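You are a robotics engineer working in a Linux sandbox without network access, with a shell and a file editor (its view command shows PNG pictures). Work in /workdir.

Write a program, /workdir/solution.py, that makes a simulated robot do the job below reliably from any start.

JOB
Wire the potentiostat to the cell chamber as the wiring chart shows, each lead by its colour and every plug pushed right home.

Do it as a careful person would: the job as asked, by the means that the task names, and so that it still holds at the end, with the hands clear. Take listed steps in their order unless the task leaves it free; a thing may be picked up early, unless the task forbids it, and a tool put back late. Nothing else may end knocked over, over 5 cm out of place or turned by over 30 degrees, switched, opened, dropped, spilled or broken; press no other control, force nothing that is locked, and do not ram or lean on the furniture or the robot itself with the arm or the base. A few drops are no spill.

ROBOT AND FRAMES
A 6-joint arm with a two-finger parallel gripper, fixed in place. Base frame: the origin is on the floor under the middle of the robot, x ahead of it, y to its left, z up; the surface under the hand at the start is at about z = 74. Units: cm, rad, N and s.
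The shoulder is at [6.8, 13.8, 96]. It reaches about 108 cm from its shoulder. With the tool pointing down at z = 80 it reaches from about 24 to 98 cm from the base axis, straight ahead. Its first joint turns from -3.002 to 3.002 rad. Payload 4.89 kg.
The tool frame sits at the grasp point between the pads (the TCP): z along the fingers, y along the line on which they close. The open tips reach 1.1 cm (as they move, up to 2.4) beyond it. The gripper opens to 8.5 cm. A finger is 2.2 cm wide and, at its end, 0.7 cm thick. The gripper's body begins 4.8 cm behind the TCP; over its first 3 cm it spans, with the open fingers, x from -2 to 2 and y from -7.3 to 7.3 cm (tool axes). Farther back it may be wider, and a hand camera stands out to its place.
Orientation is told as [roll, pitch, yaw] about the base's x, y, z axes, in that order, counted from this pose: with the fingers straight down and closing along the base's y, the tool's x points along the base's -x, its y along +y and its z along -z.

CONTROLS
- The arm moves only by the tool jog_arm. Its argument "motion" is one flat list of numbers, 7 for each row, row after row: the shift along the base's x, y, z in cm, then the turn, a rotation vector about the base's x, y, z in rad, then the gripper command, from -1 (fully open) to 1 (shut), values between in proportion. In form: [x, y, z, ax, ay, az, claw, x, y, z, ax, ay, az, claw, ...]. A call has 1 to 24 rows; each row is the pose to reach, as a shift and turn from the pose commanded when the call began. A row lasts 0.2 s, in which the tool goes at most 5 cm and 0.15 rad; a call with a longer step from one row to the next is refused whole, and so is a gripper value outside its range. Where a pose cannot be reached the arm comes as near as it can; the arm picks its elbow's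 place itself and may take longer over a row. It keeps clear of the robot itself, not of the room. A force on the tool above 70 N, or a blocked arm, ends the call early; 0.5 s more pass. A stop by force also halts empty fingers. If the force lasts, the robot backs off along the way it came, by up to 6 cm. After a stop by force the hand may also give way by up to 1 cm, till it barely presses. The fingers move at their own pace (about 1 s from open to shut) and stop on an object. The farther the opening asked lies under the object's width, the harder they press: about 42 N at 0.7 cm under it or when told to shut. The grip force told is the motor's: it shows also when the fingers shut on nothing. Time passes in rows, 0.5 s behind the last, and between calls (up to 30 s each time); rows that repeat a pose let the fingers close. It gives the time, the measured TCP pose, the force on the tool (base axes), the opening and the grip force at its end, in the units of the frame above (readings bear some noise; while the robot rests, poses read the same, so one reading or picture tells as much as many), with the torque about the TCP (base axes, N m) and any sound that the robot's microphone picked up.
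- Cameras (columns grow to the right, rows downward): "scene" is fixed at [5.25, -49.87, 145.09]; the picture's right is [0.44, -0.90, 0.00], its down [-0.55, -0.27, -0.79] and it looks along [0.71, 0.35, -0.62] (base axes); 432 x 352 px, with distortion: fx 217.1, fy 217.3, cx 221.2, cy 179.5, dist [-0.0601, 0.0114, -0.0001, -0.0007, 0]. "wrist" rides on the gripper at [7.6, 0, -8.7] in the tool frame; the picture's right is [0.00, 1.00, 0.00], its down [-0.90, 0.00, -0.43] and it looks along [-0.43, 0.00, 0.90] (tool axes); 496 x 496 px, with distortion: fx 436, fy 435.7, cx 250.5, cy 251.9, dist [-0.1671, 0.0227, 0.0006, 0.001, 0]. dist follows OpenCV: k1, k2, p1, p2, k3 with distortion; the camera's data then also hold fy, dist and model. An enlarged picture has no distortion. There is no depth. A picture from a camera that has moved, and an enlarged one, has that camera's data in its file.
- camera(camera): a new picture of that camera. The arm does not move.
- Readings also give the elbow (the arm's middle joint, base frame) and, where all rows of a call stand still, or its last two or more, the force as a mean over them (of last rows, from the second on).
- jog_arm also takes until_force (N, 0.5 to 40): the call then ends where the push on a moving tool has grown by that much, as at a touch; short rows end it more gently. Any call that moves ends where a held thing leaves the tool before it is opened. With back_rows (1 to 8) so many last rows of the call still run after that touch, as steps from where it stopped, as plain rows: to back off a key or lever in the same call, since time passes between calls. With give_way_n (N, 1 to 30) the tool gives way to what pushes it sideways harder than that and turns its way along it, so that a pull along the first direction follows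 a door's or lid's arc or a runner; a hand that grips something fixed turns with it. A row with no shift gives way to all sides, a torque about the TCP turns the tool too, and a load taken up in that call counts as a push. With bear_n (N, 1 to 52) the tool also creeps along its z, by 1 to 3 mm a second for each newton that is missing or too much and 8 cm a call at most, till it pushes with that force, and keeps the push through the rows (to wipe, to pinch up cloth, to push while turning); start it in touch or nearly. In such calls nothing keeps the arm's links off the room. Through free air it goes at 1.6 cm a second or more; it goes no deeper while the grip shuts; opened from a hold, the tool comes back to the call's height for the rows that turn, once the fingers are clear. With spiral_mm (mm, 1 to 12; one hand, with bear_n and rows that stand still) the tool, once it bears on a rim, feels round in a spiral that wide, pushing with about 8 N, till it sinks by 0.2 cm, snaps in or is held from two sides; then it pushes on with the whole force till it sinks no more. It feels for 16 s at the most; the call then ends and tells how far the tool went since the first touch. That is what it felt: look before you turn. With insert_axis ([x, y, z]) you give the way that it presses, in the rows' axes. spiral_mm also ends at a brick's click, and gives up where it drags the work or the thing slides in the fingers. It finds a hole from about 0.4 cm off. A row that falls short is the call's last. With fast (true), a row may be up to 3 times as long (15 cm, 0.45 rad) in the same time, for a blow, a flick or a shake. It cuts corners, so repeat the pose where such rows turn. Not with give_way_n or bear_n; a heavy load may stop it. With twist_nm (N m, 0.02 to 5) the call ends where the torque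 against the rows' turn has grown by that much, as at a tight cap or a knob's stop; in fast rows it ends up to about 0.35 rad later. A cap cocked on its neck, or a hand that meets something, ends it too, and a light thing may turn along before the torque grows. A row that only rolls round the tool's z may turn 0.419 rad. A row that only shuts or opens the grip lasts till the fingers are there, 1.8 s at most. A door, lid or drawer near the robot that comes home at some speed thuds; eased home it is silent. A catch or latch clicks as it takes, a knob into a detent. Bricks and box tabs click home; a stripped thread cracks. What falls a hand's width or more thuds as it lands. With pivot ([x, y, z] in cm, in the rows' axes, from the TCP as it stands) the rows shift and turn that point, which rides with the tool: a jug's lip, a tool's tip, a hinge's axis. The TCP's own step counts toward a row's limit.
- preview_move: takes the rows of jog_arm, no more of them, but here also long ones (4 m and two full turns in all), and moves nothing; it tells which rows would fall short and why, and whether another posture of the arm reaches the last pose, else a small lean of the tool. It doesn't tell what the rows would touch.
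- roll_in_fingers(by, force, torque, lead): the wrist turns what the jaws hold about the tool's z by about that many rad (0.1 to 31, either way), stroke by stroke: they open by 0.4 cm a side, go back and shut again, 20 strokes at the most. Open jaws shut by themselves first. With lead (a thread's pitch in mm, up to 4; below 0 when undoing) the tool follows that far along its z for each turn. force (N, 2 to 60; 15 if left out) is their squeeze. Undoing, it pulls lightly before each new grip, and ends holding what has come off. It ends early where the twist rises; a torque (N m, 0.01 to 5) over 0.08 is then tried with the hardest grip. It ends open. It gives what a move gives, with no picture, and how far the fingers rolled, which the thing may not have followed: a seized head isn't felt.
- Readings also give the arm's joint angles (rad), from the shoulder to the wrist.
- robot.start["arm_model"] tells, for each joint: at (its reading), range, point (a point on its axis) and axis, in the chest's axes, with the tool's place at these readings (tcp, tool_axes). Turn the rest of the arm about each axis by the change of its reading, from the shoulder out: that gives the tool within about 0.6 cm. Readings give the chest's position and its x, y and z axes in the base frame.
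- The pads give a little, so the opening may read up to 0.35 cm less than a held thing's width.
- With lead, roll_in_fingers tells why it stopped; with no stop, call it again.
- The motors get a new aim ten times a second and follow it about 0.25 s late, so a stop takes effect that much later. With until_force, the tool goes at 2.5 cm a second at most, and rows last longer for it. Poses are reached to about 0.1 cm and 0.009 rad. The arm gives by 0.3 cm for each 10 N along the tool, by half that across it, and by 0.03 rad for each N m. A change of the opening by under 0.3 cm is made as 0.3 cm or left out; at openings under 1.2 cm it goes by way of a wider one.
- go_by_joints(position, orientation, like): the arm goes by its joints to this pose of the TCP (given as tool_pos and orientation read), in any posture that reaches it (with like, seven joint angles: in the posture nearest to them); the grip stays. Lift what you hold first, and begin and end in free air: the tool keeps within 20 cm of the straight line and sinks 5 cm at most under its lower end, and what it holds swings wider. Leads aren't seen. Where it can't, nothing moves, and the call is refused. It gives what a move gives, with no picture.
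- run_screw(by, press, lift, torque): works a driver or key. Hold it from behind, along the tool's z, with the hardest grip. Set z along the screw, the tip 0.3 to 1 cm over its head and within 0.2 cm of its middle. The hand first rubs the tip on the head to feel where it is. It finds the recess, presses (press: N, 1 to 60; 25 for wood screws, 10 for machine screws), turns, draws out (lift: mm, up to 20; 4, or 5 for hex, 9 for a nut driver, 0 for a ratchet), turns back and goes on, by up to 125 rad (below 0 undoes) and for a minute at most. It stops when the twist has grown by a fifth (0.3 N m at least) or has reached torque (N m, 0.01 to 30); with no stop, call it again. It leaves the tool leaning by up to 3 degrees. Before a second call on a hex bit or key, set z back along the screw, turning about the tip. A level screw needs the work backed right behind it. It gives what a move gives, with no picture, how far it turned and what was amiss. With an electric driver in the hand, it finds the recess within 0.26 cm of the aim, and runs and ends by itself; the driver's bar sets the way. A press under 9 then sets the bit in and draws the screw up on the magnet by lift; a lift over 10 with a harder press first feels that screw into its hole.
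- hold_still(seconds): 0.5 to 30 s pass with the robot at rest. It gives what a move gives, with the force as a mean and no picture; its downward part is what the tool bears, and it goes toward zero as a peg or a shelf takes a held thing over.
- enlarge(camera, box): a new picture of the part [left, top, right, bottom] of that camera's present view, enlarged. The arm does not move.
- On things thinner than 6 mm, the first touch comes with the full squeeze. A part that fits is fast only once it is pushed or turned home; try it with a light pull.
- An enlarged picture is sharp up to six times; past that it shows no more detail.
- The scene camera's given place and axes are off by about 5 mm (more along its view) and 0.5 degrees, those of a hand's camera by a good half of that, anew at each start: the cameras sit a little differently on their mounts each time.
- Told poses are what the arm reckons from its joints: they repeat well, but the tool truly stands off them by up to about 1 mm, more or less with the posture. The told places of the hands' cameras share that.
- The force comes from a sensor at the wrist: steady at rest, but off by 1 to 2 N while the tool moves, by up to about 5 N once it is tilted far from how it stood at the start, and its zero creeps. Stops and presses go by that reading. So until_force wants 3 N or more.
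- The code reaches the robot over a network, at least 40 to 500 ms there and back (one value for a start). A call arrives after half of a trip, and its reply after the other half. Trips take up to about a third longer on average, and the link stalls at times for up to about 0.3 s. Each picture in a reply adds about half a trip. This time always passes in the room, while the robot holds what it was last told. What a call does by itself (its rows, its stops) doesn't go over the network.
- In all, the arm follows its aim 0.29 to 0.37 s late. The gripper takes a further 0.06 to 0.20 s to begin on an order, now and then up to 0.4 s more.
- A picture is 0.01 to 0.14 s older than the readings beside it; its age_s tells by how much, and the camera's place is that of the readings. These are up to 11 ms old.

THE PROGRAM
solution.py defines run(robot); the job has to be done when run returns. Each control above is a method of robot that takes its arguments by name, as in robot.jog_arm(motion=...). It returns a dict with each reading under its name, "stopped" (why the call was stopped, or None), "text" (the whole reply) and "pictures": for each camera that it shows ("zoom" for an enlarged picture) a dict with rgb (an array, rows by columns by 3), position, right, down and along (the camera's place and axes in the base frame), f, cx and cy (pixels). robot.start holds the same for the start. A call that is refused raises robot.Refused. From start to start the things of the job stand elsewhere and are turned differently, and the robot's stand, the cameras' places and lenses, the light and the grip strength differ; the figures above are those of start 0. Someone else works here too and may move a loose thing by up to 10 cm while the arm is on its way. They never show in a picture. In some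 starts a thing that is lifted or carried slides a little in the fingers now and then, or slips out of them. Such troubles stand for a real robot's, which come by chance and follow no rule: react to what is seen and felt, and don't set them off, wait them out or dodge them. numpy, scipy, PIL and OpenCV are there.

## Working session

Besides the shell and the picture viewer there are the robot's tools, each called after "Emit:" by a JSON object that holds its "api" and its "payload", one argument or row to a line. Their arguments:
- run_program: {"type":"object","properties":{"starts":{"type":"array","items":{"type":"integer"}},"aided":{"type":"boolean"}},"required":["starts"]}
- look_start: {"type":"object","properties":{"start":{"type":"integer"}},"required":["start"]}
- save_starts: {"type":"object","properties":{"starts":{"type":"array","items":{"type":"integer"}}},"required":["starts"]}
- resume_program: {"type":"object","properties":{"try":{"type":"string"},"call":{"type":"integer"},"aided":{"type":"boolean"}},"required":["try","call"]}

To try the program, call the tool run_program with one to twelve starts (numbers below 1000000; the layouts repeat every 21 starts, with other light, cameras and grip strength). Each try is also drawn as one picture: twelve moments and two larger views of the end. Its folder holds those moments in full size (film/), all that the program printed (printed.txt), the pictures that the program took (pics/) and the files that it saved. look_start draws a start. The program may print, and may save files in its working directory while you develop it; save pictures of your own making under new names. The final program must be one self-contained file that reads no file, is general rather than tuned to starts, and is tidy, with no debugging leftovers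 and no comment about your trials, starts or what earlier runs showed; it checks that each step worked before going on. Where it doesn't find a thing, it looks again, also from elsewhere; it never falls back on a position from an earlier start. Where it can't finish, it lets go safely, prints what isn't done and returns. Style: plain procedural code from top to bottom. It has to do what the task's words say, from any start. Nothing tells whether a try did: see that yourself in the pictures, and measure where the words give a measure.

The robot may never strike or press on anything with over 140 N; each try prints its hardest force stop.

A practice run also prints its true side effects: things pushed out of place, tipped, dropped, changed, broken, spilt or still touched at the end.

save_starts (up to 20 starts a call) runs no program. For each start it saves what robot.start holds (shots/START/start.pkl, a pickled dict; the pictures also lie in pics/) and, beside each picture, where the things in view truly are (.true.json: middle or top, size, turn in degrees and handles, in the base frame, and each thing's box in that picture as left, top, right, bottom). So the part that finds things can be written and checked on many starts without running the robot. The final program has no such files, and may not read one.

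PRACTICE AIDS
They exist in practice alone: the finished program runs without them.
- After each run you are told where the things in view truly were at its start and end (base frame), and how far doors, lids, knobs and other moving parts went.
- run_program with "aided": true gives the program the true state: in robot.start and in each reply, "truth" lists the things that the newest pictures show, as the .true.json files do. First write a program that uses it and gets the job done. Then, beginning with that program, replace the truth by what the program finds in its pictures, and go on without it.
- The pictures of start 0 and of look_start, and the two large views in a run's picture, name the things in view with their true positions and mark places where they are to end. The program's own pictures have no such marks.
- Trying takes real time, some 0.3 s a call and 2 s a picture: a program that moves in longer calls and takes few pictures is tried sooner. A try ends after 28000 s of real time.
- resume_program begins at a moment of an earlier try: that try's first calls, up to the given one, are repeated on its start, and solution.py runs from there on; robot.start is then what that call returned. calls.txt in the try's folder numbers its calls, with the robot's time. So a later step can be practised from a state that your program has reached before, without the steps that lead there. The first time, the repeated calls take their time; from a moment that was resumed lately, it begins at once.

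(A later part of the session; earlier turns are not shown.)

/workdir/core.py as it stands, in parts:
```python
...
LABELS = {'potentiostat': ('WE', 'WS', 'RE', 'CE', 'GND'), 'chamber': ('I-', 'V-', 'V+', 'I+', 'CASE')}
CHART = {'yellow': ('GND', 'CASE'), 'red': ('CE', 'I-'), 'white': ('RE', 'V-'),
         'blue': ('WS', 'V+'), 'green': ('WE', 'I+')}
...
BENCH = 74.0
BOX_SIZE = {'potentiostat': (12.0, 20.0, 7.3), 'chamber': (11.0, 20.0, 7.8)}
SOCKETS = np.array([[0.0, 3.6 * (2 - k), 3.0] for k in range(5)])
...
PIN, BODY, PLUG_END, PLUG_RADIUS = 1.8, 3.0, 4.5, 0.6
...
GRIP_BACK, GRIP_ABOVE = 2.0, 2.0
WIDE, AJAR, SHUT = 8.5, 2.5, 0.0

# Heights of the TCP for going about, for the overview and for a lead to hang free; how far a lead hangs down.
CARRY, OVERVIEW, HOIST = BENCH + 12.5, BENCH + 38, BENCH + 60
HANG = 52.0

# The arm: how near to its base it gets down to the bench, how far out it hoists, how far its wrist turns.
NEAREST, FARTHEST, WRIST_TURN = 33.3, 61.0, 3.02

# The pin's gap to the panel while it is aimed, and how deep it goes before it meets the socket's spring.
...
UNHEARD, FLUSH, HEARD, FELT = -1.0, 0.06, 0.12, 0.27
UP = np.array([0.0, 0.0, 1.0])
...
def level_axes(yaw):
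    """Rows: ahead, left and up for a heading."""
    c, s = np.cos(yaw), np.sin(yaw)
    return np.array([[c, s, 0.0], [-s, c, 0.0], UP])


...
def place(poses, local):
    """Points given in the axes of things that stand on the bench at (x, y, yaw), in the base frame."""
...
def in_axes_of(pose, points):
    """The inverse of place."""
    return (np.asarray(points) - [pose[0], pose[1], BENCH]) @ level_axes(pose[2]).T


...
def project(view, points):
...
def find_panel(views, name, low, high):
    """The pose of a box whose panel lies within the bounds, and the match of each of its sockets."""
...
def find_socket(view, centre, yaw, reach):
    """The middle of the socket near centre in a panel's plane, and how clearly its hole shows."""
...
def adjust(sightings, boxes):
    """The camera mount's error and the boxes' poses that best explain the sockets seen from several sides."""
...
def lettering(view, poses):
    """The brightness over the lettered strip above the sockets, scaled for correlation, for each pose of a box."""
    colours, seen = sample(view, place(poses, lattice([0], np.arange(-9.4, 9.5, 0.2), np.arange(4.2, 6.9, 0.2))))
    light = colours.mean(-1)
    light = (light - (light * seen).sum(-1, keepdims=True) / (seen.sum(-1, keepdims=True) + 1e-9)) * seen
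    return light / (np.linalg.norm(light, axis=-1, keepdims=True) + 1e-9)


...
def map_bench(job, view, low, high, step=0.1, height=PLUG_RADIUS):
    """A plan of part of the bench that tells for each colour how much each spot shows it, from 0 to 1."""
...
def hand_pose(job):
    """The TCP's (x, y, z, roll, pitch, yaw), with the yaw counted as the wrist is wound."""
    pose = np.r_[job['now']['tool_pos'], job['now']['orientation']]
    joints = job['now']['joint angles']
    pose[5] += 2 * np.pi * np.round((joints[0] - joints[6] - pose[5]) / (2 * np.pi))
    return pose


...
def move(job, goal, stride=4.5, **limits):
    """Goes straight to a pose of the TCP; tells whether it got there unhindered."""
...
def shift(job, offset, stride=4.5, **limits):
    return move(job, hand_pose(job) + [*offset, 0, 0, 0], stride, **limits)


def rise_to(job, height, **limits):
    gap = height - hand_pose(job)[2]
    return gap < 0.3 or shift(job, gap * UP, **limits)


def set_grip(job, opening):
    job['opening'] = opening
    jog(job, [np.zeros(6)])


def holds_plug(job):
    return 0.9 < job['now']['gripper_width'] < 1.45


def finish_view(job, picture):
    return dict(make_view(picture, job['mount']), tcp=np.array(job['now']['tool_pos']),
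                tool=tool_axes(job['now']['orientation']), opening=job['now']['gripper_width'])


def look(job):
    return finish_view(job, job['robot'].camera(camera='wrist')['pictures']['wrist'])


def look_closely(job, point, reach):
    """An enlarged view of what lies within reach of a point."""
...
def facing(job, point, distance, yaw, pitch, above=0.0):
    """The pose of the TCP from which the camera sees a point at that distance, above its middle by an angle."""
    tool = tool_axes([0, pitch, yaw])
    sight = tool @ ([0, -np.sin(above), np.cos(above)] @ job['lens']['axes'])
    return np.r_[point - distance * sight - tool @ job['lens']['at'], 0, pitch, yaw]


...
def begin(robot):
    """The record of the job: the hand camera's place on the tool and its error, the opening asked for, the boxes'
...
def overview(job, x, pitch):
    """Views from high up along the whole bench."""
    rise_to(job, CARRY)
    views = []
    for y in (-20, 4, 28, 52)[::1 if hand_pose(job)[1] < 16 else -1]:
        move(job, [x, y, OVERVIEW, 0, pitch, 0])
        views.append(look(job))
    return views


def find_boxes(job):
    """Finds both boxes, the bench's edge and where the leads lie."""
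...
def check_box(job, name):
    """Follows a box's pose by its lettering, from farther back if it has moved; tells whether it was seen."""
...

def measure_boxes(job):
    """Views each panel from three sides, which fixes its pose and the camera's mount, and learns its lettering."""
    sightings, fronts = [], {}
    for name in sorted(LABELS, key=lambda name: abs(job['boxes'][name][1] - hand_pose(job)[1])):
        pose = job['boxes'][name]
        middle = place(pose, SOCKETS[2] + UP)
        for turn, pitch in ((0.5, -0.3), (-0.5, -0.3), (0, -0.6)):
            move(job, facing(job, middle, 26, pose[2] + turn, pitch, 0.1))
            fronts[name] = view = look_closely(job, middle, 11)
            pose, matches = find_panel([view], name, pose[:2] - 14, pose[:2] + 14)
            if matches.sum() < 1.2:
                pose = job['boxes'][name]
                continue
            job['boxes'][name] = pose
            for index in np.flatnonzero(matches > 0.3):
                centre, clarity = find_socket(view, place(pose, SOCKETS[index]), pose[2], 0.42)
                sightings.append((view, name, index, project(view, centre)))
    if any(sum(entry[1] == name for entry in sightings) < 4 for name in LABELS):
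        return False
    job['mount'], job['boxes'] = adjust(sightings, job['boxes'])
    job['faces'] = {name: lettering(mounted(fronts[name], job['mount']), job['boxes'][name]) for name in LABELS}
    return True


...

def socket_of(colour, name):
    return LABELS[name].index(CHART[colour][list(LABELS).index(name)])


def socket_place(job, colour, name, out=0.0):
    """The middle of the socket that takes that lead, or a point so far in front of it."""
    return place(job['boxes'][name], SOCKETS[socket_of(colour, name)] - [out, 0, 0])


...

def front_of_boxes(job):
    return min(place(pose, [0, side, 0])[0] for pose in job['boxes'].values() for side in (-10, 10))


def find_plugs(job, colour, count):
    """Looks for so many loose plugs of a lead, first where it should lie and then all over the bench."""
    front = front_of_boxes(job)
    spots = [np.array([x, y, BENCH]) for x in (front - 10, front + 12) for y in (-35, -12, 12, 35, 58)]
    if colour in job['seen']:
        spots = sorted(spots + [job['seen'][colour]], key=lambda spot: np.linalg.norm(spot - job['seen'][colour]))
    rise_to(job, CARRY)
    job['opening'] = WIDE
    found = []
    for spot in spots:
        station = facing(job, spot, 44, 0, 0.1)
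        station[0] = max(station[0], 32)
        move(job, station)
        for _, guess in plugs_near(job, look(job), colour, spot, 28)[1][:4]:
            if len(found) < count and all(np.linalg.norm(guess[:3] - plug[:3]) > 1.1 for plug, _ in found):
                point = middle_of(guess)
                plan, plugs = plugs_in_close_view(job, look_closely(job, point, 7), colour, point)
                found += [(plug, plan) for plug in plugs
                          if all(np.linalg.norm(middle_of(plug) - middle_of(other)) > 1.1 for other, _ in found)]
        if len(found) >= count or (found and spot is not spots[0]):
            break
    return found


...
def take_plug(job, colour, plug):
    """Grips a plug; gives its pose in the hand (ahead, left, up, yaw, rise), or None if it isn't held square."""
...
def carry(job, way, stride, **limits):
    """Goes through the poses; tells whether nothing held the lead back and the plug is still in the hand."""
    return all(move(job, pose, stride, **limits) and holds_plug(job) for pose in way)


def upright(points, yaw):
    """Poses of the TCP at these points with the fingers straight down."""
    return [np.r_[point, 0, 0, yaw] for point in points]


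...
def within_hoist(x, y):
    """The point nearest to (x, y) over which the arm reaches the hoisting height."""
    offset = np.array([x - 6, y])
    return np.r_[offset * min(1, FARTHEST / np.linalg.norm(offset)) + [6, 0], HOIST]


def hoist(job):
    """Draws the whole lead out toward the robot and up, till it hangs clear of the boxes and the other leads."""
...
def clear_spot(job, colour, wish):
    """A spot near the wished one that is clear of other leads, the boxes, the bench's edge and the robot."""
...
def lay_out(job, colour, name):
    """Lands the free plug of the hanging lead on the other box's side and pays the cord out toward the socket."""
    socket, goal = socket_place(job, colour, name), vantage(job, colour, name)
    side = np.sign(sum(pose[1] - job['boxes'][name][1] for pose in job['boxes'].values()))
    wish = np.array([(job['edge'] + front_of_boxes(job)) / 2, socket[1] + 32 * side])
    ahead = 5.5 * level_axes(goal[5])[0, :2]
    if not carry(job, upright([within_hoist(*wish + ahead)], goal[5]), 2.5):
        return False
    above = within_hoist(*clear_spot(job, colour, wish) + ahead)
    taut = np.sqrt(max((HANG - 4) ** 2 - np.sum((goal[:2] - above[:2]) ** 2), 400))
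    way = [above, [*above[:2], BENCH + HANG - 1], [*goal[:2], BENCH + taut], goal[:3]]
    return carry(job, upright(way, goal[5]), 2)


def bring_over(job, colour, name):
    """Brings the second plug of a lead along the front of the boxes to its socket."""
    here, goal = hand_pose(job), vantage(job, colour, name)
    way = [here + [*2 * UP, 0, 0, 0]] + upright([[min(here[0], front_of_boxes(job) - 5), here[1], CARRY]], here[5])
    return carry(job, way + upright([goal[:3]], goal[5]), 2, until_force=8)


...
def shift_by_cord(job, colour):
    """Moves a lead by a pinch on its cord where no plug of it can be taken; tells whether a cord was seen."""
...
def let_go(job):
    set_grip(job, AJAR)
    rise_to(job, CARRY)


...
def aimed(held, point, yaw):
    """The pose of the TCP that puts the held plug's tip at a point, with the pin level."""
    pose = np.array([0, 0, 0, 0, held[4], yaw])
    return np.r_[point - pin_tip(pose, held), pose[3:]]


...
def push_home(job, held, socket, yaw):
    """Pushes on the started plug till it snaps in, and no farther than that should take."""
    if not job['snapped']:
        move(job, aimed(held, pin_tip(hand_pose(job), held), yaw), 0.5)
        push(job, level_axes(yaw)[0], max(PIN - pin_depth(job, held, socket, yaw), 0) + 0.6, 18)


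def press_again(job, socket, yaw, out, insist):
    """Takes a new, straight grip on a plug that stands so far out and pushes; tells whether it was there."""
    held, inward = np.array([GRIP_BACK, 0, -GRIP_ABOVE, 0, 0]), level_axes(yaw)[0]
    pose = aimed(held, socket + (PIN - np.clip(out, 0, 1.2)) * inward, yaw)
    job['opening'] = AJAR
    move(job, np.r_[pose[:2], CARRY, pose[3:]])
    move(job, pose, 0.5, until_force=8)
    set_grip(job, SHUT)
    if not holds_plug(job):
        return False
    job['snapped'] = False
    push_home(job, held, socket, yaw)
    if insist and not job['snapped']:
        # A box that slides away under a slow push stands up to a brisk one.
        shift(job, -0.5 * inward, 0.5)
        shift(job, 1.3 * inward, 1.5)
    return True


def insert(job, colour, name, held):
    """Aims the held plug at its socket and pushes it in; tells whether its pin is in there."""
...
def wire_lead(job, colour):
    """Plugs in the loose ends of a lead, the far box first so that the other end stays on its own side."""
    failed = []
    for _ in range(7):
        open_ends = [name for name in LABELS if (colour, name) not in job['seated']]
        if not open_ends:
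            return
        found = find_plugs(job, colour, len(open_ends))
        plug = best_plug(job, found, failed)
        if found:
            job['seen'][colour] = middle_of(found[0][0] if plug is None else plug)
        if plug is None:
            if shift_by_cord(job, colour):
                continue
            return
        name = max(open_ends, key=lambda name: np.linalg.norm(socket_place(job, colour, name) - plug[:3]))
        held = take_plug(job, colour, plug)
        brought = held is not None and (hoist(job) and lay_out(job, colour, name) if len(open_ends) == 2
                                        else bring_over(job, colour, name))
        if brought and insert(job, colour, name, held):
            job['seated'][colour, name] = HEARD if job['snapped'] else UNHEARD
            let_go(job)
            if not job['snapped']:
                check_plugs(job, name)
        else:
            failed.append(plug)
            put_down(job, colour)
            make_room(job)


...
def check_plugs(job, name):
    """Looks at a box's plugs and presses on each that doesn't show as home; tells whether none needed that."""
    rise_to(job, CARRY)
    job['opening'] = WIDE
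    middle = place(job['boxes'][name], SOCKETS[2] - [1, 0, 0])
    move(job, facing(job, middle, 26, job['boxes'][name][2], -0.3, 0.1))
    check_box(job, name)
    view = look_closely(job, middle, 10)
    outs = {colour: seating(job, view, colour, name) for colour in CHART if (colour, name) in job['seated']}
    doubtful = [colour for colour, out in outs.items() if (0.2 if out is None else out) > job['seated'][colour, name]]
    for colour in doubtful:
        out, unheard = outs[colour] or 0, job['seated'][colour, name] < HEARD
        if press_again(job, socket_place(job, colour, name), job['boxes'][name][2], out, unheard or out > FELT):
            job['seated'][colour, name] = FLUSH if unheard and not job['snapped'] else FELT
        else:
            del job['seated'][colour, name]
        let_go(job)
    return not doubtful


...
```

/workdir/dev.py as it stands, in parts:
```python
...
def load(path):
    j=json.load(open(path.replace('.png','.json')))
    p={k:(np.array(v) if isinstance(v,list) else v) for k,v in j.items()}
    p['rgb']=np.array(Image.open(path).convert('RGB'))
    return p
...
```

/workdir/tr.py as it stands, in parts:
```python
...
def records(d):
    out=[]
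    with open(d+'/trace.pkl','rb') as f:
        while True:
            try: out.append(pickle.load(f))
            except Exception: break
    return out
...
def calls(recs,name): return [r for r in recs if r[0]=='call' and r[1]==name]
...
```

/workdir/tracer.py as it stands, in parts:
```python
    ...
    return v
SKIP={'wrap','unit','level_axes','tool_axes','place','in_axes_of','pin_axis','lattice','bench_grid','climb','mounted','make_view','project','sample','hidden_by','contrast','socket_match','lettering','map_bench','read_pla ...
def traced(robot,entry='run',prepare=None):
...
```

```bash
cd /workdir && cat build.sh && ls src && cp -r src tmp/src_v18 && python3 - <<'EOF'
import glob
def rep(a,b):
    hits=[f for f in glob.glob('src/*.py') if a in open(f).read()]
    assert len(hits)==1,(a,hits)
    s=open(hits[0]).read(); assert s.count(a)==1,a
    open(hits[0],'w').write(s.replace(a,b))
rep('''# Heights of the TCP for going about, for the overview and for a lead to hang free; how far a lead hangs down.
CARRY, OVERVIEW, HOIST = BENCH + 12.5, BENCH + 38, BENCH + 60
HANG = 52.0

# The arm: how near to its base it gets down to the bench, how far out it hoists, how far its wrist turns.
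NEAREST, FARTHEST, WRIST_TURN = 33.3, 61.0, 3.02
''','''# Heights of the TCP for going about, for the overview and for a lead to hang free.
CARRY, OVERVIEW, HOIST = BENCH + 12.5, BENCH + 38, BENCH + 60

# How far below and behind the TCP the free end of a lead hangs.
HANG, TRAIL = 52.0, 7.3

# The arm: how near to its base it gets down to the bench, how far out it gets when it hoists a lead and when it
# lands the free end, and how far its wrist turns.
NEAREST, FARTHEST, LANDING_REACH, WRIST_TURN = 33.3, 61.0, 67.0, 3.02
''')
rep('''def front_of_boxes(job):
    return min(place(pose, [0, side, 0])[0] for pose in job['boxes'].values() for side in (-10, 10))
''','''def front_of_boxes(job, names=LABELS):
    return min(place(job['boxes'][name], [0, side, 0])[0] for name in names for side in (-10, 10))
''')
rep('''    front = front_of_boxes(job)
    plan = map_bench(job, look(job), (job['edge'], wish[1] - 22), (front, wish[1] + 22), 0.2)
    cords = ndimage.gaussian_filter(np.max([plan[other] for other in CHART if other != colour], 0), 3 / plan['step'])
    x, y, _ = np.moveaxis(plan['grid'], -1, 0)
    cost = (40 * cords + ~plan['seen'] + np.hypot(x - wish[0], y - wish[1]) / 8 + np.maximum(x + 10 - front, 0) / 3
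            + np.maximum(job['edge'] + 8 - x, 0) + np.maximum(NEAREST + 5 - np.hypot(x, y), 0))
''','''    plan = map_bench(job, look(job), (job['edge'], wish[1] - 22), (wish[0] + 8, wish[1] + 22), 0.2)
    cords = ndimage.gaussian_filter(np.max([plan[other] for other in CHART if other != colour], 0), 3 / plan['step'])
    x, y, _ = np.moveaxis(plan['grid'], -1, 0)
    overstep = [job['edge'] + 8 - x, NEAREST + 4 - np.hypot(x, y), np.hypot(x + TRAIL - 6, y) - LANDING_REACH]
    cost = 40 * cords + ~plan['seen'] + np.hypot(x - wish[0], y - wish[1]) / 8 + 2 * np.maximum(overstep, 0).sum(0)
    for name, pose in job['boxes'].items():
        half = np.array(BOX_SIZE[name][:2]) / 2
        beyond = np.maximum(np.abs(in_axes_of(pose, plan['grid'])[..., :2] - [half[0], 0]) - half, 0)
        cost += np.maximum(11 - np.linalg.norm(beyond, axis=-1), 0) / 2
''')
rep('''    side = np.sign(sum(pose[1] - job['boxes'][name][1] for pose in job['boxes'].values()))
    wish = np.array([(job['edge'] + front_of_boxes(job)) / 2, socket[1] + 32 * side])
    ahead = 5.5 * level_axes(goal[5])[0, :2]
    if not carry(job, upright([within_hoist(*wish + ahead)], goal[5]), 2.5):
        return False
    above = within_hoist(*clear_spot(job, colour, wish) + ahead)
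    taut = np.sqrt(max((HANG - 4) ** 2 - np.sum((goal[:2] - above[:2]) ** 2), 400))
    way = [above, [*above[:2], BENCH + HANG - 1], [*goal[:2], BENCH + taut], goal[:3]]
''','''    side = np.sign(job['boxes'][other_box(name)][1] - job['boxes'][name][1])
    wish = np.array([(job['edge'] + front_of_boxes(job, [other_box(name)])) / 2 - 1, socket[1] + 32 * side])
    ahead = TRAIL * level_axes(goal[5])[0, :2]
    if not carry(job, upright([within_hoist(*wish + ahead)], goal[5]), 2.5):
        return False
    above = clear_spot(job, colour, wish) + ahead
    taut = np.sqrt(max((HANG - 4) ** 2 - np.sum((goal[:2] - above) ** 2), 400))
    way = [[*above, BENCH + HANG + 3], [*above, BENCH + HANG - 1], [*goal[:2], BENCH + taut], goal[:3]]
''')
rep('''def socket_of(colour, name):
''','''def other_box(name):
    return next(other for other in LABELS if other != name)


def socket_of(colour, name):
''')
rep('''def press_again(job, socket, yaw, out, insist):
    """Takes a new, straight grip on a plug that stands so far out and pushes; tells whether it was there."""
    held, inward = np.array([GRIP_BACK, 0, -GRIP_ABOVE, 0, 0]), level_axes(yaw)[0]
    pose = aimed(held, socket + (PIN - np.clip(out, 0, 1.2)) * inward, yaw)
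    job['opening'] = AJAR
    move(job, np.r_[pose[:2], CARRY, pose[3:]])
    move(job, pose, 0.5, until_force=8)
    set_grip(job, SHUT)
    if not holds_plug(job):
        return False
    job['snapped'] = False
    push_home(job, held, socket, yaw)
    if insist and not job['snapped']:
        # A box that slides away under a slow push stands up to a brisk one.
        shift(job, -0.5 * inward, 0.5)
        shift(job, 1.3 * inward, 1.5)
    return True
''','''def face_panel(job, name):
    """Brings the camera before a box's plugs and follows its pose; gives the point that the camera is aimed at."""
    rise_to(job, CARRY)
    job['opening'] = WIDE
    middle = place(job['boxes'][name], SOCKETS[2] - [1, 0, 0])
    move(job, facing(job, middle, 26, job['boxes'][name][2], -0.3, 0.1))
    check_box(job, name)
    return middle


def grip_seated(job, colour, name, out):
    """Takes a straight grip on a plug that stands so far out of its socket; gives its pose in the hand or None."""
    held = np.array([GRIP_BACK, 0, -GRIP_ABOVE, 0, 0])
    pose = aimed(held, socket_place(job, colour, name, np.clip(out, 0, 1.2) - PIN), job['boxes'][name][2])
    job['opening'] = AJAR
    move(job, np.r_[pose[:2], CARRY, pose[3:]])
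    move(job, pose, 0.5, until_force=8)
    set_grip(job, SHUT)
    return held if holds_plug(job) else None


def press_again(job, colour, name, out, insist):
    """Pushes once more on a plug that stands so far out of its socket; tells whether it was there."""
    yaw, held = job['boxes'][name][2], grip_seated(job, colour, name, out)
    if held is None:
        return False
    job['snapped'] = False
    push_home(job, held, socket_place(job, colour, name), yaw)
    if insist and not job['snapped']:
        # A box that slides away under a slow push stands up to a brisk one.
        shift(job, -0.5 * level_axes(yaw)[0], 0.5)
        shift(job, 1.3 * level_axes(yaw)[0], 1.5)
    return True


def unplug(job, colour, name):
    """Draws a seated plug out again; gives its pose in the hand, or None if it wasn't there or didn't come."""
    face_panel(job, name)
    held = grip_seated(job, colour, name, 0)
    if held is not None and not shift(job, -3 * level_axes(job['boxes'][name][2])[0], 0.3, until_force=25):
        job['seated'][colour, name] = UNHEARD
        let_go(job)
        return None
    del job['seated'][colour, name]
    return held
''')
rep('''        if plug is None:
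            if shift_by_cord(job, colour):
                continue
            return
        name = max(open_ends, key=lambda name: np.linalg.norm(socket_place(job, colour, name) - plug[:3]))
        held = take_plug(job, colour, plug)
        brought = held is not None and (hoist(job) and lay_out(job, colour, name) if len(open_ends) == 2
                                        else bring_over(job, colour, name))
''','''        if plug is not None:
            name = max(open_ends, key=lambda name: np.linalg.norm(socket_place(job, colour, name) - plug[:3]))
            held = take_plug(job, colour, plug)
        elif len(open_ends) == 1:
            # The free end is out of sight or reach, so the lead is laid out anew from its other end.
            name = other_box(open_ends[0])
            held = unplug(job, colour, name)
        elif shift_by_cord(job, colour):
            continue
        else:
            return
        brought = held is not None and (bring_over(job, colour, name) if (colour, other_box(name)) in job['seated']
                                        else hoist(job) and lay_out(job, colour, name))
''')
rep('''            failed.append(plug)
''','''            failed += [] if plug is None else [plug]
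''')
rep('''    rise_to(job, CARRY)
    job['opening'] = WIDE
    middle = place(job['boxes'][name], SOCKETS[2] - [1, 0, 0])
    move(job, facing(job, middle, 26, job['boxes'][name][2], -0.3, 0.1))
    check_box(job, name)
    view = look_closely(job, middle, 10)
''','''    view = look_closely(job, face_panel(job, name), 10)
''')
rep('''        if press_again(job, socket_place(job, colour, name), job['boxes'][name][2], out, unheard or out > FELT):
''','''        if press_again(job, colour, name, out, unheard or out > FELT):
''')
EOF
./build.sh; awk 'length>120' core.py; python3 -c "import core"; sed -i "s/'crowding'}/'crowding','other_box'}/" tracer.py; python3 -m pyflakes core.py 2>&1 | head
```

```text
#!/bin/sh
cd /workdir && cat src/p1_base.py src/p2_panels.py src/p3_plugs.py src/p4_arm.py src/p5_steps.py > core.py && python3 -c "import core"
p1_base.py
p2_panels.py
p3_plugs.py
p4_arm.py
p5_steps.py
python3.13: No module named pyflakes
```

```bash
cd /workdir && sed -i 's/\[\*above, BENCH + HANG + 3\]/[*above, BENCH + HANG + 2]/' src/p5_steps.py && ./build.sh && grep -n "HANG + 2" core.py && python3 - <<'EOF'
import pickle,glob
for f in sorted(glob.glob('shots/*/start.pkl')):
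    s=pickle.load(open(f,'rb')); print(f,s.get('chest position'),s['tool_pos'],s['arm_model']['joints'][1]['point'] if 'joints' in s['arm_model'] else '')
EOF
```

```text
843:    way = [[*above, BENCH + HANG + 2], [*above, BENCH + HANG - 1], [*goal[:2], BENCH + taut], goal[:3]]
shots/0/start.pkl [-0.01, 0.01, 95.99] [55.1, 10.38, 109.66] 
shots/1/start.pkl [0.0, -0.0, 95.99] [51.58, 13.5, 106.51] 
shots/10/start.pkl [-0.0, 0.01, 96.0] [58.74, 14.14, 102.92] 
shots/11/start.pkl [-0.01, 0.01, 96.0] [59.88, -22.57, 107.65] 
shots/12/start.pkl [-0.02, 0.0, 96.0] [35.67, 26.55, 107.42] 
shots/13/start.pkl [0.01, 0.02, 96.01] [55.58, -6.68, 104.44] 
shots/14/start.pkl [0.0, -0.01, 96.0] [56.12, -0.79, 106.71] 
shots/15/start.pkl [0.0, -0.0, 96.0] [55.33, 8.91, 102.45] 
shots/16/start.pkl [-0.01, 0.01, 96.0] [52.14, -4.25, 101.73] 
shots/17/start.pkl [0.01, 0.0, 96.01] [52.23, 20.35, 104.0] 
shots/18/start.pkl [-0.0, 0.01, 96.0] [58.64, 4.71, 108.28] 
shots/19/start.pkl [0.0, -0.01, 96.0] [37.51, 46.07, 102.5] 
shots/2/start.pkl [-0.01, 0.01, 96.0] [54.84, 6.42, 103.33] 
shots/3/start.pkl [-0.0, -0.0, 96.01] [48.92, 15.39, 111.54] 
shots/4/start.pkl [-0.0, 0.01, 95.98] [37.16, 30.8, 102.34] 
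shots/5/start.pkl [0.01, -0.0, 96.01] [57.84, -12.48, 101.32] 
shots/6/start.pkl [-0.02, 0.01, 96.0] [45.73, -18.65, 106.01] 
shots/7/start.pkl [-0.01, 0.0, 95.99] [45.53, -22.48, 106.57] 
shots/8/start.pkl [0.01, -0.0, 95.98] [43.72, -11.05, 102.65] 
shots/9/start.pkl [-0.0, -0.02, 96.01] [40.42, -22.75, 104.46] 
```

```bash
cd /workdir && cat > solution.py <<'EOF'
import sys; sys.path.insert(0,'/workdir')
import numpy as np
from tracer import traced
def prep(core,robot,log):
    robot.start=robot.camera(camera='wrist')|{k:v for k,v in robot.start.items() if k!='pictures'}
    job=core.begin(robot)
    print(core.find_boxes(job), core.measure_boxes(job), job['boxes'], job['edge'])
    job['seated']={('yellow','chamber'):core.HEARD,('yellow','potentiostat'):core.HEARD,('red','chamber'):core.HEARD}
    job['seen']['red']=np.array([48.,46,74])
    core.wire_lead(job,'red')
    print(job['seated'])
    print(core.check_plugs(job,'chamber'),core.check_plugs(job,'potentiostat'))
def run(robot): traced(robot,prepare=prep)
EOF
```

```text
(no output)
```

Emit:
{"api": "resume_program", "payload": {
  "try": "runs/018_start60",
  "call": 119,
  "aided": true
}}

```text
start 60: the program ran to its end; ended at 611 s after 200 calls; force stops 0; side effects: none; picture: runs/023_start60/film.png
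truly, at the start (base frame, cm): yellow lead middle [73.8, 57.4, 74.4]; yellow plug middle [61.6, 66.8, 74.6], turned -116.0 degrees; yellow plug middle [59.2, 62.6, 74.6], turned -117.0 degrees; blue lead middle [75.7, 58.4, 74.3]; blue plug middle [60.8, 57.1, 74.6], turned -83.0 degrees; blue plug middle [61.1, 53.0, 74.6], turned -83.0 degrees; red lead middle [78.6, 51.1, 74.4]; red plug middle [64.1, 48.5, 74.6], turned -70.0 degrees; red plug middle [64.3, 43.9, 74.6], turned -69.0 degrees; white lead middle [63.4, -0.4, 74.2]; white plug middle [48.0, -0.2, 74.6], turned -83.0 degrees; white plug middle [48.6, -4.6, 74.6], turned -83.0 degrees; green lead middle [79.3, -23.4, 74.2]; green plug middle [64.3, -20.2, 74.6], turned -94.0 degrees; green plug middle [64.0, -24.6, 74.6], turned -94.0 degrees; cell chamber middle [60.2, 17.6, 77.9], turned -96.0 degrees
truly, at the end (base frame, cm): yellow lead middle [48.9, 17.7, 75.6]; yellow plug middle [67.7, 23.3, 77.0], turned -101.0 degrees; yellow plug middle [52.4, 2.6, 77.0], turned 84.0 degrees; blue lead middle [54.8, 62.8, 74.2]; blue plug middle [53.8, 46.8, 74.6], turned 5.0 degrees; blue plug middle [60.7, 48.9, 74.6], turned 7.0 degrees; red lead middle [40.6, 17.0, 59.7]; red plug middle [53.8, 16.9, 77.0], turned 84.0 degrees; white plug middle [47.9, -0.2, 74.6], turned -94.0 degrees; white plug middle [48.6, -4.6, 74.6], turned -83.0 degrees; green lead middle [79.3, -23.4, 74.2]; potentiostat middle [74.5, 30.5, 77.6], turned -90.0 degrees; cell chamber middle [59.4, 9.1, 77.9], turned -96.0 degrees; wiring chart middle [95.4, 13.3, 90.2], turned -84.0 degrees
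True True {'potentiostat': array([ 6.86323443e+01,  3.04872065e+01, -3.27128340e-02]), 'chamber': array([53.39599981,  6.13553207, -0.13523593])} 40.473697532236685
{('yellow', 'chamber'): 0.12, ('yellow', 'potentiostat'): 0.12}
False True
```

```bash
cd /workdir && grep -v "socket\|right_way\|follow_box" runs/023_start60/log.txt | sed 's/^ *//' | cut -c1-190 | head -150
```

```text
#1 camera wrist 
> find_boxes []
> overview [32, -0.150]
#2 t273 11  [31.95, 51.99, 112.01] [-0.002, -0.147, 0.0] F[-0.3, 0.0, 0.2] w8.52
#3 camera wrist 
#4 t275 6  [32.04, 27.98, 111.96] [0.007, -0.154, 0.001] F[-0.1, 0.2, -0.4] w8.52
#5 camera wrist 
#6 t277 6  [32.04, 4.01, 112.06] [-0.001, -0.147, -0.004] F[0.0, 0.6, 0.4] w8.52
#7 camera wrist 
#8 t279 6  [31.99, -20.02, 111.99] [-0.009, -0.152, 0.0] F[-0.1, 0.4, 0.3] w8.52
#9 camera wrist 
< overview  = [view#3, view#5, view#7, view#9]
< find_panel [[view#3, view#5, view#7, view#9], potentiostat, [38, -35], [88, 60]] = [[68.4, 30.6, 0.0], [0.718, 0.73, 0.836, 0.698, 0.5]]
< find_panel [[view#3, view#5, view#7, view#9], chamber, [38, -35], [88, 60]] = [[54.224, 13.42, -0.105], [0.089, 0.0, 0.905, 0.885, 0.899]]
< find_bench_edge [[view#3, view#5, view#7, view#9], 54.224] = 40.474
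< find_boxes  = True
> measure_boxes []
#10 t286 9  [48.91, 11.25, 92.61] [0.003, -0.295, 0.401] F[-0.3, -0.1, 0.5] w8.52
#11 enlarge wrist [63, 24, 433, 394]
< find_panel [[view#11], chamber, [40.224, -0.58], [68.224, 27.42]] = [[53.624, 6.02, -0.13], [0.935, 0.936, 0.918, 0.0, 0.0]]
#12 t289 8  [49.57, 16.84, 92.76] [0.002, -0.302, -0.634] F[-0.2, -0.2, -0.5] w8.52
#13 enlarge wrist [65, 22, 434, 391]
< find_panel [[view#13], chamber, [39.624, -7.98], [67.624, 20.02]] = [[54.6, 13.2, -0.105], [0.148, 0.0, 0.879, 0.942, 0.931]]
#14 t291 5  [44.39, 14.43, 90.32] [-0.005, -0.602, -0.098] F[0.2, 1.0, 1.3] w8.52
#15 enlarge wrist [66, 23, 435, 392]
< find_panel [[view#15], chamber, [40.6, -0.8], [68.6, 27.2]] = [[53.837, 5.844, -0.132], [0.927, 0.95, 0.955, 0.0, 0.0]]
#16 t293 6  [63.23, 27.78, 92.69] [0.002, -0.297, 0.494] F[-0.2, 0.1, -0.1] w8.52
#17 enlarge wrist [66, 26, 434, 394]
< find_panel [[view#17], potentiostat, [54.4, 16.6], [82.4, 44.6]] = [[68.6, 30.6, 0.0], [0.728, 0.724, 0.874, 0.689, 0.579]]
#18 t296 8  [63.39, 33.52, 92.78] [0.0, -0.306, -0.503] F[0.2, 0.1, 0.6] w8.52
#19 enlarge wrist [64, 22, 432, 390]
< find_panel [[view#19], potentiostat, [54.6, 16.6], [82.6, 44.6]] = [[68.8, 30.6, 0.0], [0.692, 0.76, 0.884, 0.715, 0.0]]
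#20 t298 5  [58.5, 30.49, 90.21] [-0.004, -0.597, 0.007] F[-0.8, 0.9, 0.7] w8.52
#21 enlarge wrist [67, 26, 437, 395]
< find_panel [[view#21], potentiostat, [54.8, 16.6], [82.8, 44.6]] = [[68.623, 30.41, -0.027], [0.729, 0.756, 0.879, 0.722, 0.104]]
< adjust [[[view#11, chamber, 0, [246.245, 248.459]], [view#11, chamber, 1, [179.512, 218.856]], [view#11, chamber, 2, [106.095, 186.615]], [view#13, chamber,  = [[3.432, -1.085, -0.03, 0.03
< measure_boxes  = True
> wire_lead [red]
> find_plugs [red, 1]
#22 t300 7  [39.82, 46.04, 106.06] [-0.002, 0.094, 0.002] F[-0.2, 0.4, -0.6] w8.52
#23 camera wrist 
< plugs_near [view#23, red, [48.0, 46.0, 74.0], 28] = [plan, []]
#24 t302 3  [33.91, 35.01, 105.94] [0.009, 0.103, -0.005] F[-0.5, 0.7, -0.6] w8.52
#25 camera wrist 
< plugs_near [view#25, red, [42.048, 35.0, 74.0], 28] = [plan, [[0.590, [40.679, 14.208, 74.6, 2.99, 0.0]], [0.578, [39.192, 15.217, 74.6, 2.86, 0.0]]]]
#26 enlarge wrist [0, 194, 126, 320]
> plugs_in_close_view [view#26, red, [42.162, 13.981, 74.6]]
< plugs_near [view#26, red, [42.162, 13.981, 74.6], 6] = [plan, []]
< plugs_in_close_view  = [plan, []]
#27 enlarge wrist [0, 178, 128, 307]
> plugs_in_close_view [view#27, red, [40.633, 14.8, 74.6]]
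< plugs_near [view#27, red, [40.633, 14.8, 74.6], 6] = [plan, []]
< plugs_in_close_view  = [plan, []]
#28 t305 6  [33.89, 58.05, 105.97] [-0.005, 0.103, 0.002] F[0.0, -0.6, 0.2] w8.52
#29 camera wrist 
< plugs_near [view#29, red, [42.048, 58.0, 74.0], 28] = [plan, []]
#30 t308 8  [55.89, 34.92, 105.94] [0.0, 0.098, 0.002] F[-0.7, 0.2, -0.3] w8.52
#31 camera wrist 
< plugs_near [view#31, red, [64.048, 35.0, 74.0], 28] = [plan, []]
#32 t310 6  [55.79, 58.08, 105.99] [-0.005, 0.104, 0.002] F[-0.7, -0.4, 0.1] w8.52
#33 camera wrist 
< plugs_near [view#33, red, [64.048, 58.0, 74.0], 28] = [plan, []]
#34 t314 12  [33.98, 12.02, 105.98] [0.007, 0.096, -0.004] F[0.1, 0.6, -0.1] w8.52
#35 camera wrist 
< plugs_near [view#35, red, [42.048, 12.0, 74.0], 28] = [plan, [[0.647, [54.747, 14.611, 74.6, -0.103, 0.0]]]]
#36 enlarge wrist [211, 284, 337, 410]
> plugs_in_close_view [view#36, red, [53.255, 14.766, 74.6]]
< plugs_near [view#36, red, [53.255, 14.766, 74.6], 6] = [plan, [[0.640, [54.804, 14.627, 74.6, -0.103, 0.0]]]]
< plugs_in_close_view  = [plan, []]
#37 t316 5  [55.88, 11.99, 105.95] [-0.005, 0.106, 0.002] F[0.5, 0.1, -0.7] w8.52
#38 camera wrist 
< plugs_near [view#38, red, [64.048, 12.0, 74.0], 28] = [plan, [[0.796, [54.846, 15.535, 74.6, -0.103, 0.0]]]]
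#39 enlarge wrist [218, 73, 366, 221]
> plugs_in_close_view [view#39, red, [53.354, 15.69, 74.6]]
< plugs_near [view#39, red, [53.354, 15.69, 74.6], 6] = [plan, [[0.755, [54.886, 15.583, 74.6, -0.113, 0.0]]]]
< plugs_in_close_view  = [plan, [[51.315, 15.981, 74.625, 3.083, 0.0]]]
< find_plugs  = [[[51.315, 15.981, 74.625, 3.083, 0.0], plan]]
< best_plug [[[[51.315, 15.981, 74.625, 3.083, 0.0], plan]], []] = None
> unplug [red, chamber]
> face_panel [chamber]
#40 t318 4  [46.62, 6.99, 91.73] [0.002, -0.306, -0.138] F[-0.4, 0.5, 1.0] w8.52
> check_box [chamber]
#41 camera wrist 
#42 t324 6 {'until_force': '12'} [38.5, 8.23, 98.69] [-0.003, -0.448, -0.135] F[-0.3, 0.3, 0.0] w8.52
#43 camera wrist 
#44 t346 4 {'until_force': '12'} [39.38, 0.76, 98.67] [0.0, -0.455, 0.365] F[-0.6, 0.5, 0.5] w8.52
#45 camera wrist 
#46 t374 8 {'until_force': '12'} [41.21, 15.1, 98.67] [0.002, -0.45, -0.637] F[0.0, 0.7, 0.3] w8.52
#47 camera wrist 
< check_box  = True
< face_panel  = [52.405, 6.27, 77.0]
> grip_seated [red, chamber, 0]
#48 t376 5  [52.28, 12.51, 86.41] [0.002, 0.009, -0.13] F[-0.4, 0.2, -0.2] w2.45
#49 t380 15 {'until_force': '8'} [52.2, 12.5, 79.05] [-0.002, 0.0, -0.131] F[-0.5, 0.3, -0.4] w2.45
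#50 t382 1  [52.2, 12.5, 79.04] [-0.002, 0.0, -0.131] F[-0.2, 0.0, -0.4] w0.0
< grip_seated  = None
< unplug  = None
> put_down [red]
#51 t383 1  [52.2, 12.5, 79.04] [-0.002, 0.0, -0.131] F[-0.3, -0.2, -0.3] w2.47
#52 t384 2  [52.15, 12.51, 86.52] [0.0, -0.002, -0.131] F[-0.8, 0.2, -0.3] w2.47
< put_down  = None
> make_room []
< make_room  = True
> find_plugs [red, 2]
#53 t386 5  [44.06, 12.45, 105.99] [0.0, 0.092, -0.006] F[0.3, -0.2, -0.1] w8.52
#54 camera wrist 
< plugs_near [view#54, red, [52.2, 12.5, 74.0], 28] = [plan, [[0.641, [56.4, 15.2, 74.6, -0.03, 0.0]]]]
#55 enlarge wrist [210, 207, 347, 344]
> plugs_in_close_view [view#55, red, [54.901, 15.245, 74.6]]
< plugs_near [view#55, red, [54.901, 15.245, 74.6], 6] = [plan, [[0.617, [56.401, 15.245, 74.6, -0.03, 0.0]]]]
< plugs_in_close_view  = [plan, []]
#56 t388 3  [33.75, 12.03, 105.91] [0.0, 0.103, 0.003] F[-0.6, -0.3, 0.2] w8.52
#57 camera wrist 
< plugs_near [view#57, red, [41.904, 12.0, 74.0], 28] = [plan, [[0.596, [56.004, 15.0, 74.6, 0.0, 0.0]], [0.556, [38.704, 15.558, 74.6, -3.133, 0.0]]]]
#58 enlarge wrist [214, 300, 338, 424]
> plugs_in_close_view [view#58, red, [54.504, 15.0, 74.6]]
< plugs_near [view#58, red, [54.504, 15.0, 74.6], 6] = [plan, []]
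< plugs_in_close_view  = [plan, []]
#59 enlarge wrist [215, 167, 357, 309]
> plugs_in_close_view [view#59, red, [40.204, 15.571, 74.6]]
< plugs_near [view#59, red, [40.204, 15.571, 74.6], 6] = [plan, []]
< plugs_in_close_view  = [plan, []]
#60 t391 5  [55.77, 12.0, 106.0] [-0.002, 0.107, 0.004] F[-0.1, 0.6, -0.5] w8.52
#61 camera wrist 
< plugs_near [view#61, red, [63.904, 12.0, 74.0], 28] = [plan, [[0.797, [55.852, 15.546, 74.6, -0.103, 0.0]]]]
#62 enlarge wrist [217, 86, 364, 233]
> plugs_in_close_view [view#62, red, [54.36, 15.701, 74.6]]
< plugs_near [view#62, red, [54.36, 15.701, 74.6], 6] = [plan, [[0.726, [55.608, 15.623, 74.6, -0.103, 0.0]]]]
< plugs_in_close_view  = [plan, []]
#63 t394 8  [33.68, 35.0, 105.98] [0.0, 0.096, -0.007] F[-0.1, -0.2, -0.5] w8.52
#64 camera wrist 
< plugs_near [view#64, red, [41.904, 35.0, 74.0], 28] = [plan, [[0.564, [39.198, 15.217, 74.6, 2.86, 0.0]]]]
#65 enlarge wrist [0, 178, 128, 306]
> plugs_in_close_view [view#65, red, [40.639, 14.8, 74.6]]
< plugs_near [view#65, red, [40.639, 14.8, 74.6], 6] = [plan, []]
< plugs_in_close_view  = [plan, []]
#66 t396 5  [55.78, 35.04, 105.97] [-0.002, 0.101, 0.003] F[0.1, 0.7, 0.0] w8.52
#67 camera wrist 
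< plugs_near [view#67, red, [63.904, 35.0, 74.0], 28] = [plan, [[0.738, [54.236, 12.593, 74.6, -0.173, 0.0]], [0.560, [44.287, 14.009, 74.6, -0.503, 0.0]]]]
#68 enlarge wrist [0, 79, 131, 210]
> plugs_in_close_view [view#68, red, [52.758, 12.852, 74.6]]
< plugs_near [view#68, red, [52.758, 12.852, 74.6], 6] = [plan, [[0.723, [54.077, 12.59, 74.6, -0.173, 0.0]]]]
< plugs_in_close_view  = [plan, [[50.814, 13.171, 74.642, 2.928, 0.0]]]
#69 enlarge wrist [0, 0, 132, 132]
> plugs_in_close_view [view#69, red, [42.973, 14.732, 74.6]]
< plugs_near [view#69, red, [42.973, 14.732, 74.6], 6] = [plan, []]
< plugs_in_close_view  = [plan, []]
< find_plugs  = [[[50.814, 13.171, 74.642, 2.928, 0.0], plan]]
< best_plug [[[[50.814, 13.171, 74.642, 2.928, 0.0], plan]], []] = None
> shift_by_cord [red]
```

View /workdir/runs/023_start60/film.png

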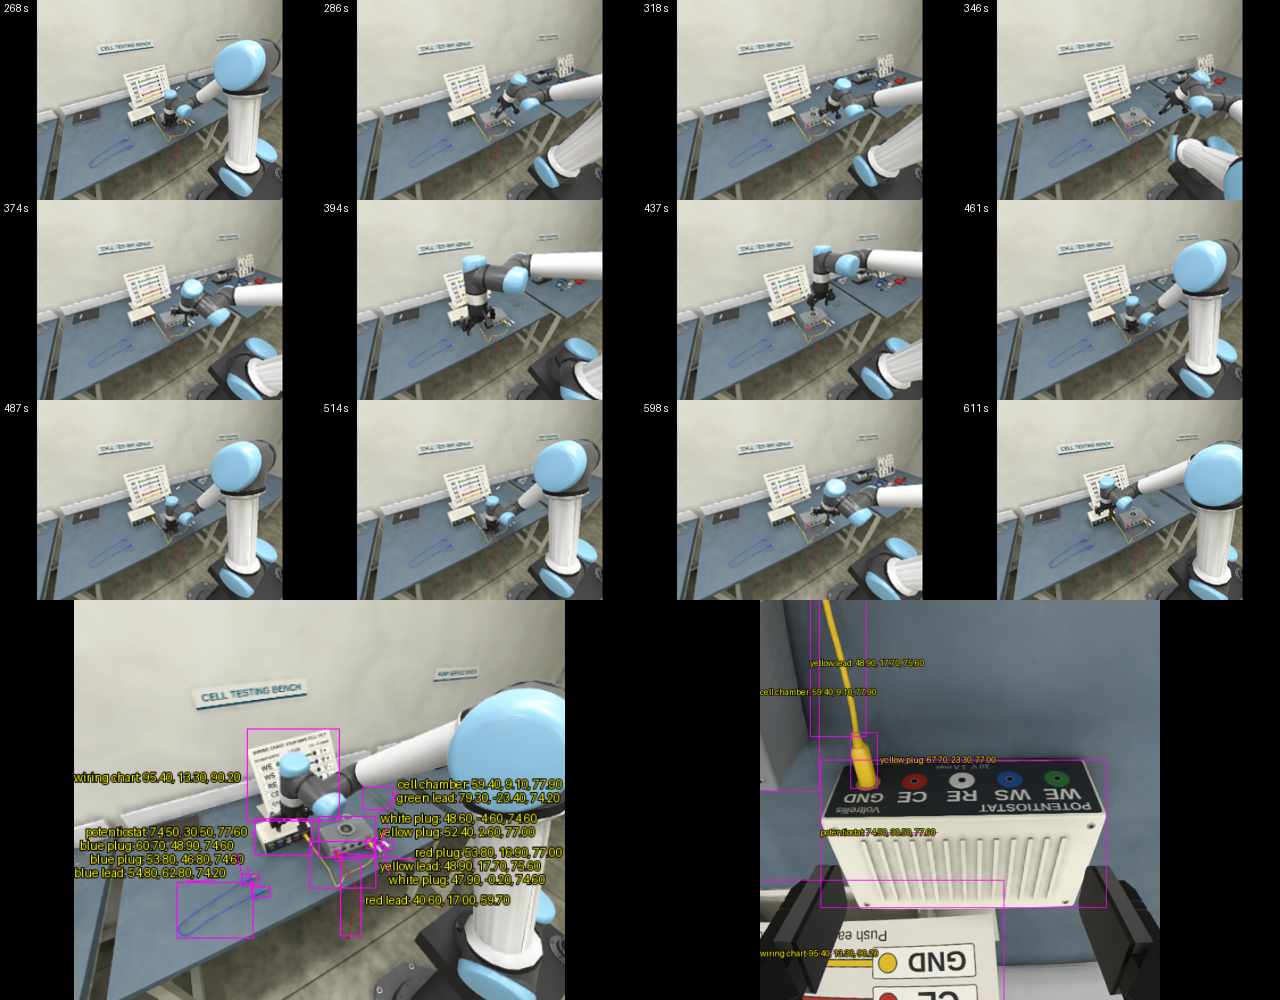

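```bash
cd /workdir && python3 - <<'EOF'
import glob,numpy as np,tr
for d in sorted(glob.glob('runs/01[2347]_*')):
    try: recs=tr.records(d)
    except Exception: continue
    M=tr.calls(recs,'measure_boxes')
    if not M: continue
    m=M[0]; P=[r for r in tr.calls(recs,'find_panel') if m[2]<r[2]<=m[3]]
    A=tr.calls(recs,'adjust')
    s=''
    for name in('potentiostat','chamber'):
        Q=[r[5] for r in P if r[4][1]==name]
        s+=' %s low %s spread %.1f'%(name[:3],np.round([q[1].min() for q in Q],2),np.ptp([q[0][:2] for q in Q],axis=0).max())
    print(d[5:],s,np.round(A[0][5][0][:3],2) if A else '')
EOF
```

```text
013_start10  pot low [0.7  0.66 0.71] spread 0.4 cha low [0.92 0.92 0.93] spread 0.3 [ 0.15 -0.13  0.42]
013_start18  pot low [0.67 0.7  0.72] spread 0.2 cha low [0.9  0.87 0.92] spread 0.2 [ 0.15  0.01 -0.02]
013_start5  pot low [0.62 0.7  0.72] spread 0.6 cha low [0.81 0.86 0.93] spread 0.6 [ 0.38 -0.29 -0.69]
013_start8  pot low [0.71 0.71 0.72] spread 0.4 cha low [0.92 0.92 0.95] spread 0.4 [0.21 0.22 0.04]
014_start25  pot low [0.68 0.69 0.7 ] spread 0.6 cha low [0.93 0.93 0.95] spread 0.9 [-0.19  0.39  0.22]
014_start37  pot low [0.71 0.68 0.7 ] spread 0.2 cha low [0.91 0.9  0.93] spread 0.3 [0.03 0.13 0.62]
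014_start38  pot low [0.7  0.71 0.72] spread 0.4 cha low [0.93 0.92 0.94] spread 0.4 [0.26 0.11 0.02]
014_start40  pot low [0.73 0.7  0.71] spread 0.2 cha low [0.92 0.92 0.94] spread 0.4 [-0.16  0.13  0.24]
017_start42  pot low [0.71 0.71 0.71] spread 0.4 cha low [0.95 0.93 0.95] spread 0.2 [ 0.24  0.04 -0.42]
017_start43  pot low [0.72 0.68 0.68] spread 0.4 cha low [0.9  0.9  0.94] spread 0.3 [-0.05 -0.18  0.  ]
017_start44  pot low [0.63 0.71 0.73] spread 0.2 cha low [0.9  0.91 0.94] spread 0.2 [-0.    0.04 -0.46]
017_start45  pot low [0.7  0.71 0.68] spread 0.8 cha low [0.82 0.93 0.93] spread 0.6 [-0.05 -0.4  -0.41]
017_start48  pot low [0.69 0.69 0.69] spread 0.6 cha low [0.9  0.93 0.95] spread 0.6 [ 0.14 -0.34  0.27]
017_start49  pot low [0.66 0.68 0.69] spread 0.2 cha low [0.91 0.91 0.94] spread 0.2 [ 0.04 -0.1  -0.07]
017_start51  pot low [0.7  0.66 0.74] spread 0.3 cha low [0.67 0.86 0.95] spread 0.4 [ 0.25  0.19 -0.42]
017_start53  pot low [0.66 0.68 0.73] spread 0.2 cha low [0.88 0.85 0.88] spread 0.3 [ 0.15  0.01 -0.25]
017_start54  pot low [0.7  0.66 0.7 ] spread 0.4 cha low [0.91 0.91 0.92] spread 0.4 [-0.16 -0.21 -0.12]
017_start55  pot low [0.64 0.69 0.68] spread 0.4 cha low [0.91 0.91 0.94] spread 0.3 [0.25 0.08 0.06]
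017_start56  pot low [0.73 0.58 0.7 ] spread 0.2 cha low [0.94 0.77 0.93] spread 0.4 [-0.15 -0.26 -0.38]
017_start57  pot low [0.65 0.65 0.67] spread 0.4 cha low [0.91 0.92 0.93] spread 0.4 [-0.07  0.3   0.18]
```

```bash
cd /workdir && cat > rep.py <<'EOF'
import glob
def rep(a,b):
    hits=[f for f in glob.glob('/workdir/src/*.py') if a in open(f).read()]
    assert len(hits)==1,(a,hits)
    s=open(hits[0]).read(); assert s.count(a)==1,a
    open(hits[0],'w').write(s.replace(a,b))
EOF
python3 - <<'EOF'
from rep import rep
s=open('core.py').read()
a=s[s.index('def measure_boxes(job):'):s.index("    job['mount'], job['boxes'] = adjust(")]
rep(a,'''def view_panel(job, name):
    """Views of a panel from several sides that all show its five sockets in one place, each with the box's pose."""
    for distance in (26, 30, 34):
        views = []
        for turn, pitch in ((0.5, -0.3), (-0.5, -0.3), (0, -0.6)):
            pose = job['boxes'][name]
            middle = place(pose, SOCKETS[2] + UP)
            move(job, facing(job, middle, distance, pose[2] + turn, pitch, 0.1))
            view = look_closely(job, middle, distance - 15)
            pose, matches = find_panel([view], name, pose[:2] - 14, pose[:2] + 14)
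            if matches.sum() > 1.2:
                job['boxes'][name] = pose
            if matches.min() > 0.2:
                views.append((view, pose))
        if len(views) > 1 and np.ptp([pose for _, pose in views], axis=0).max() < 1.7:
            return views
    return []


def measure_boxes(job):
    """Fixes the boxes' poses and the camera's mount by the sockets, and learns the panels' lettering."""
    sightings, fronts = [], {}
    for name in sorted(LABELS, key=lambda name: abs(job['boxes'][name][1] - hand_pose(job)[1])):
        for view, pose in view_panel(job, name):
            fronts[name], job['boxes'][name] = view, pose
            sightings += [(view, name, index, project(view, find_socket(view, centre, pose[2], 0.42)[0]))
                          for index, centre in enumerate(place(pose, SOCKETS))]
        if name not in fronts:
            return False
''')
EOF
./build.sh; cat dev.py | head -20; cat > solution.py <<'EOF'
import sys; sys.path.insert(0,'/workdir')
import numpy as np
from tracer import traced
from dev import load
def prep(core,robot,log):
    robot.start=robot.camera(camera='wrist')|{k:v for k,v in robot.start.items() if k!='pictures'}
    job=core.begin(robot)
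    job['boxes']={'potentiostat':np.array([68.5,30.5,0]),'chamber':np.array([53.9,9.7,-0.105])}; job['edge']=40.47
    pics=[load('/workdir/runs/018_start60/pics/%03d_zoom.png'%n) for n in (22,24,27,29,31,34)]
    keep=core.move,core.look_closely
    core.move=lambda *a,**k:True
    core.look_closely=lambda job,*a:core.finish_view(job,pics.pop(0))
    print(core.measure_boxes(job), job['boxes'], job['mount'])
    core.move,core.look_closely=keep
    job['seated']={('yellow','chamber'):core.HEARD,('yellow','potentiostat'):core.HEARD,('red','chamber'):core.HEARD}
    job['seen']['red']=np.array([48.,46,74])
    core.wire_lead(job,'red')
    print(job['seated'])
    print(core.check_plugs(job,'chamber'),core.check_plugs(job,'potentiostat'))
def run(robot): traced(robot,prepare=prep)
EOF
```

```text
import json, numpy as np, cv2, glob, pickle
from PIL import Image
def load(path):
    j=json.load(open(path.replace('.png','.json')))
    p={k:(np.array(v) if isinstance(v,list) else v) for k,v in j.items()}
    p['rgb']=np.array(Image.open(path).convert('RGB'))
    return p
def axes(p): return np.array([p['right'],p['down'],p['along']])
def ray(p,uv):
    uv=np.array(uv,float).reshape(-1,2)
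    K=np.array([[p['f'],0,p['cx']],[0,p.get('fy',p['f']),p['cy']],[0,0,1]])
    n=cv2.undistortPoints(uv.reshape(-1,1,2),K,np.array(p.get('dist',np.zeros(5)),float)).reshape(-1,2)
    return np.c_[n,np.ones(len(n))]@axes(p)
def onplane(p,uv,o,n):
    d=ray(p,uv); t=((np.array(o)-p['position'])@n)/(d@n)
    return p['position']+d*t[:,None]
def project(p,P):
    q=(np.asarray(P,float)-p['position'])@axes(p).T
    z=np.maximum(q[...,2],1e-3); x=q[...,0]/z; y=q[...,1]/z
    bad=(q[...,2]<1)
```

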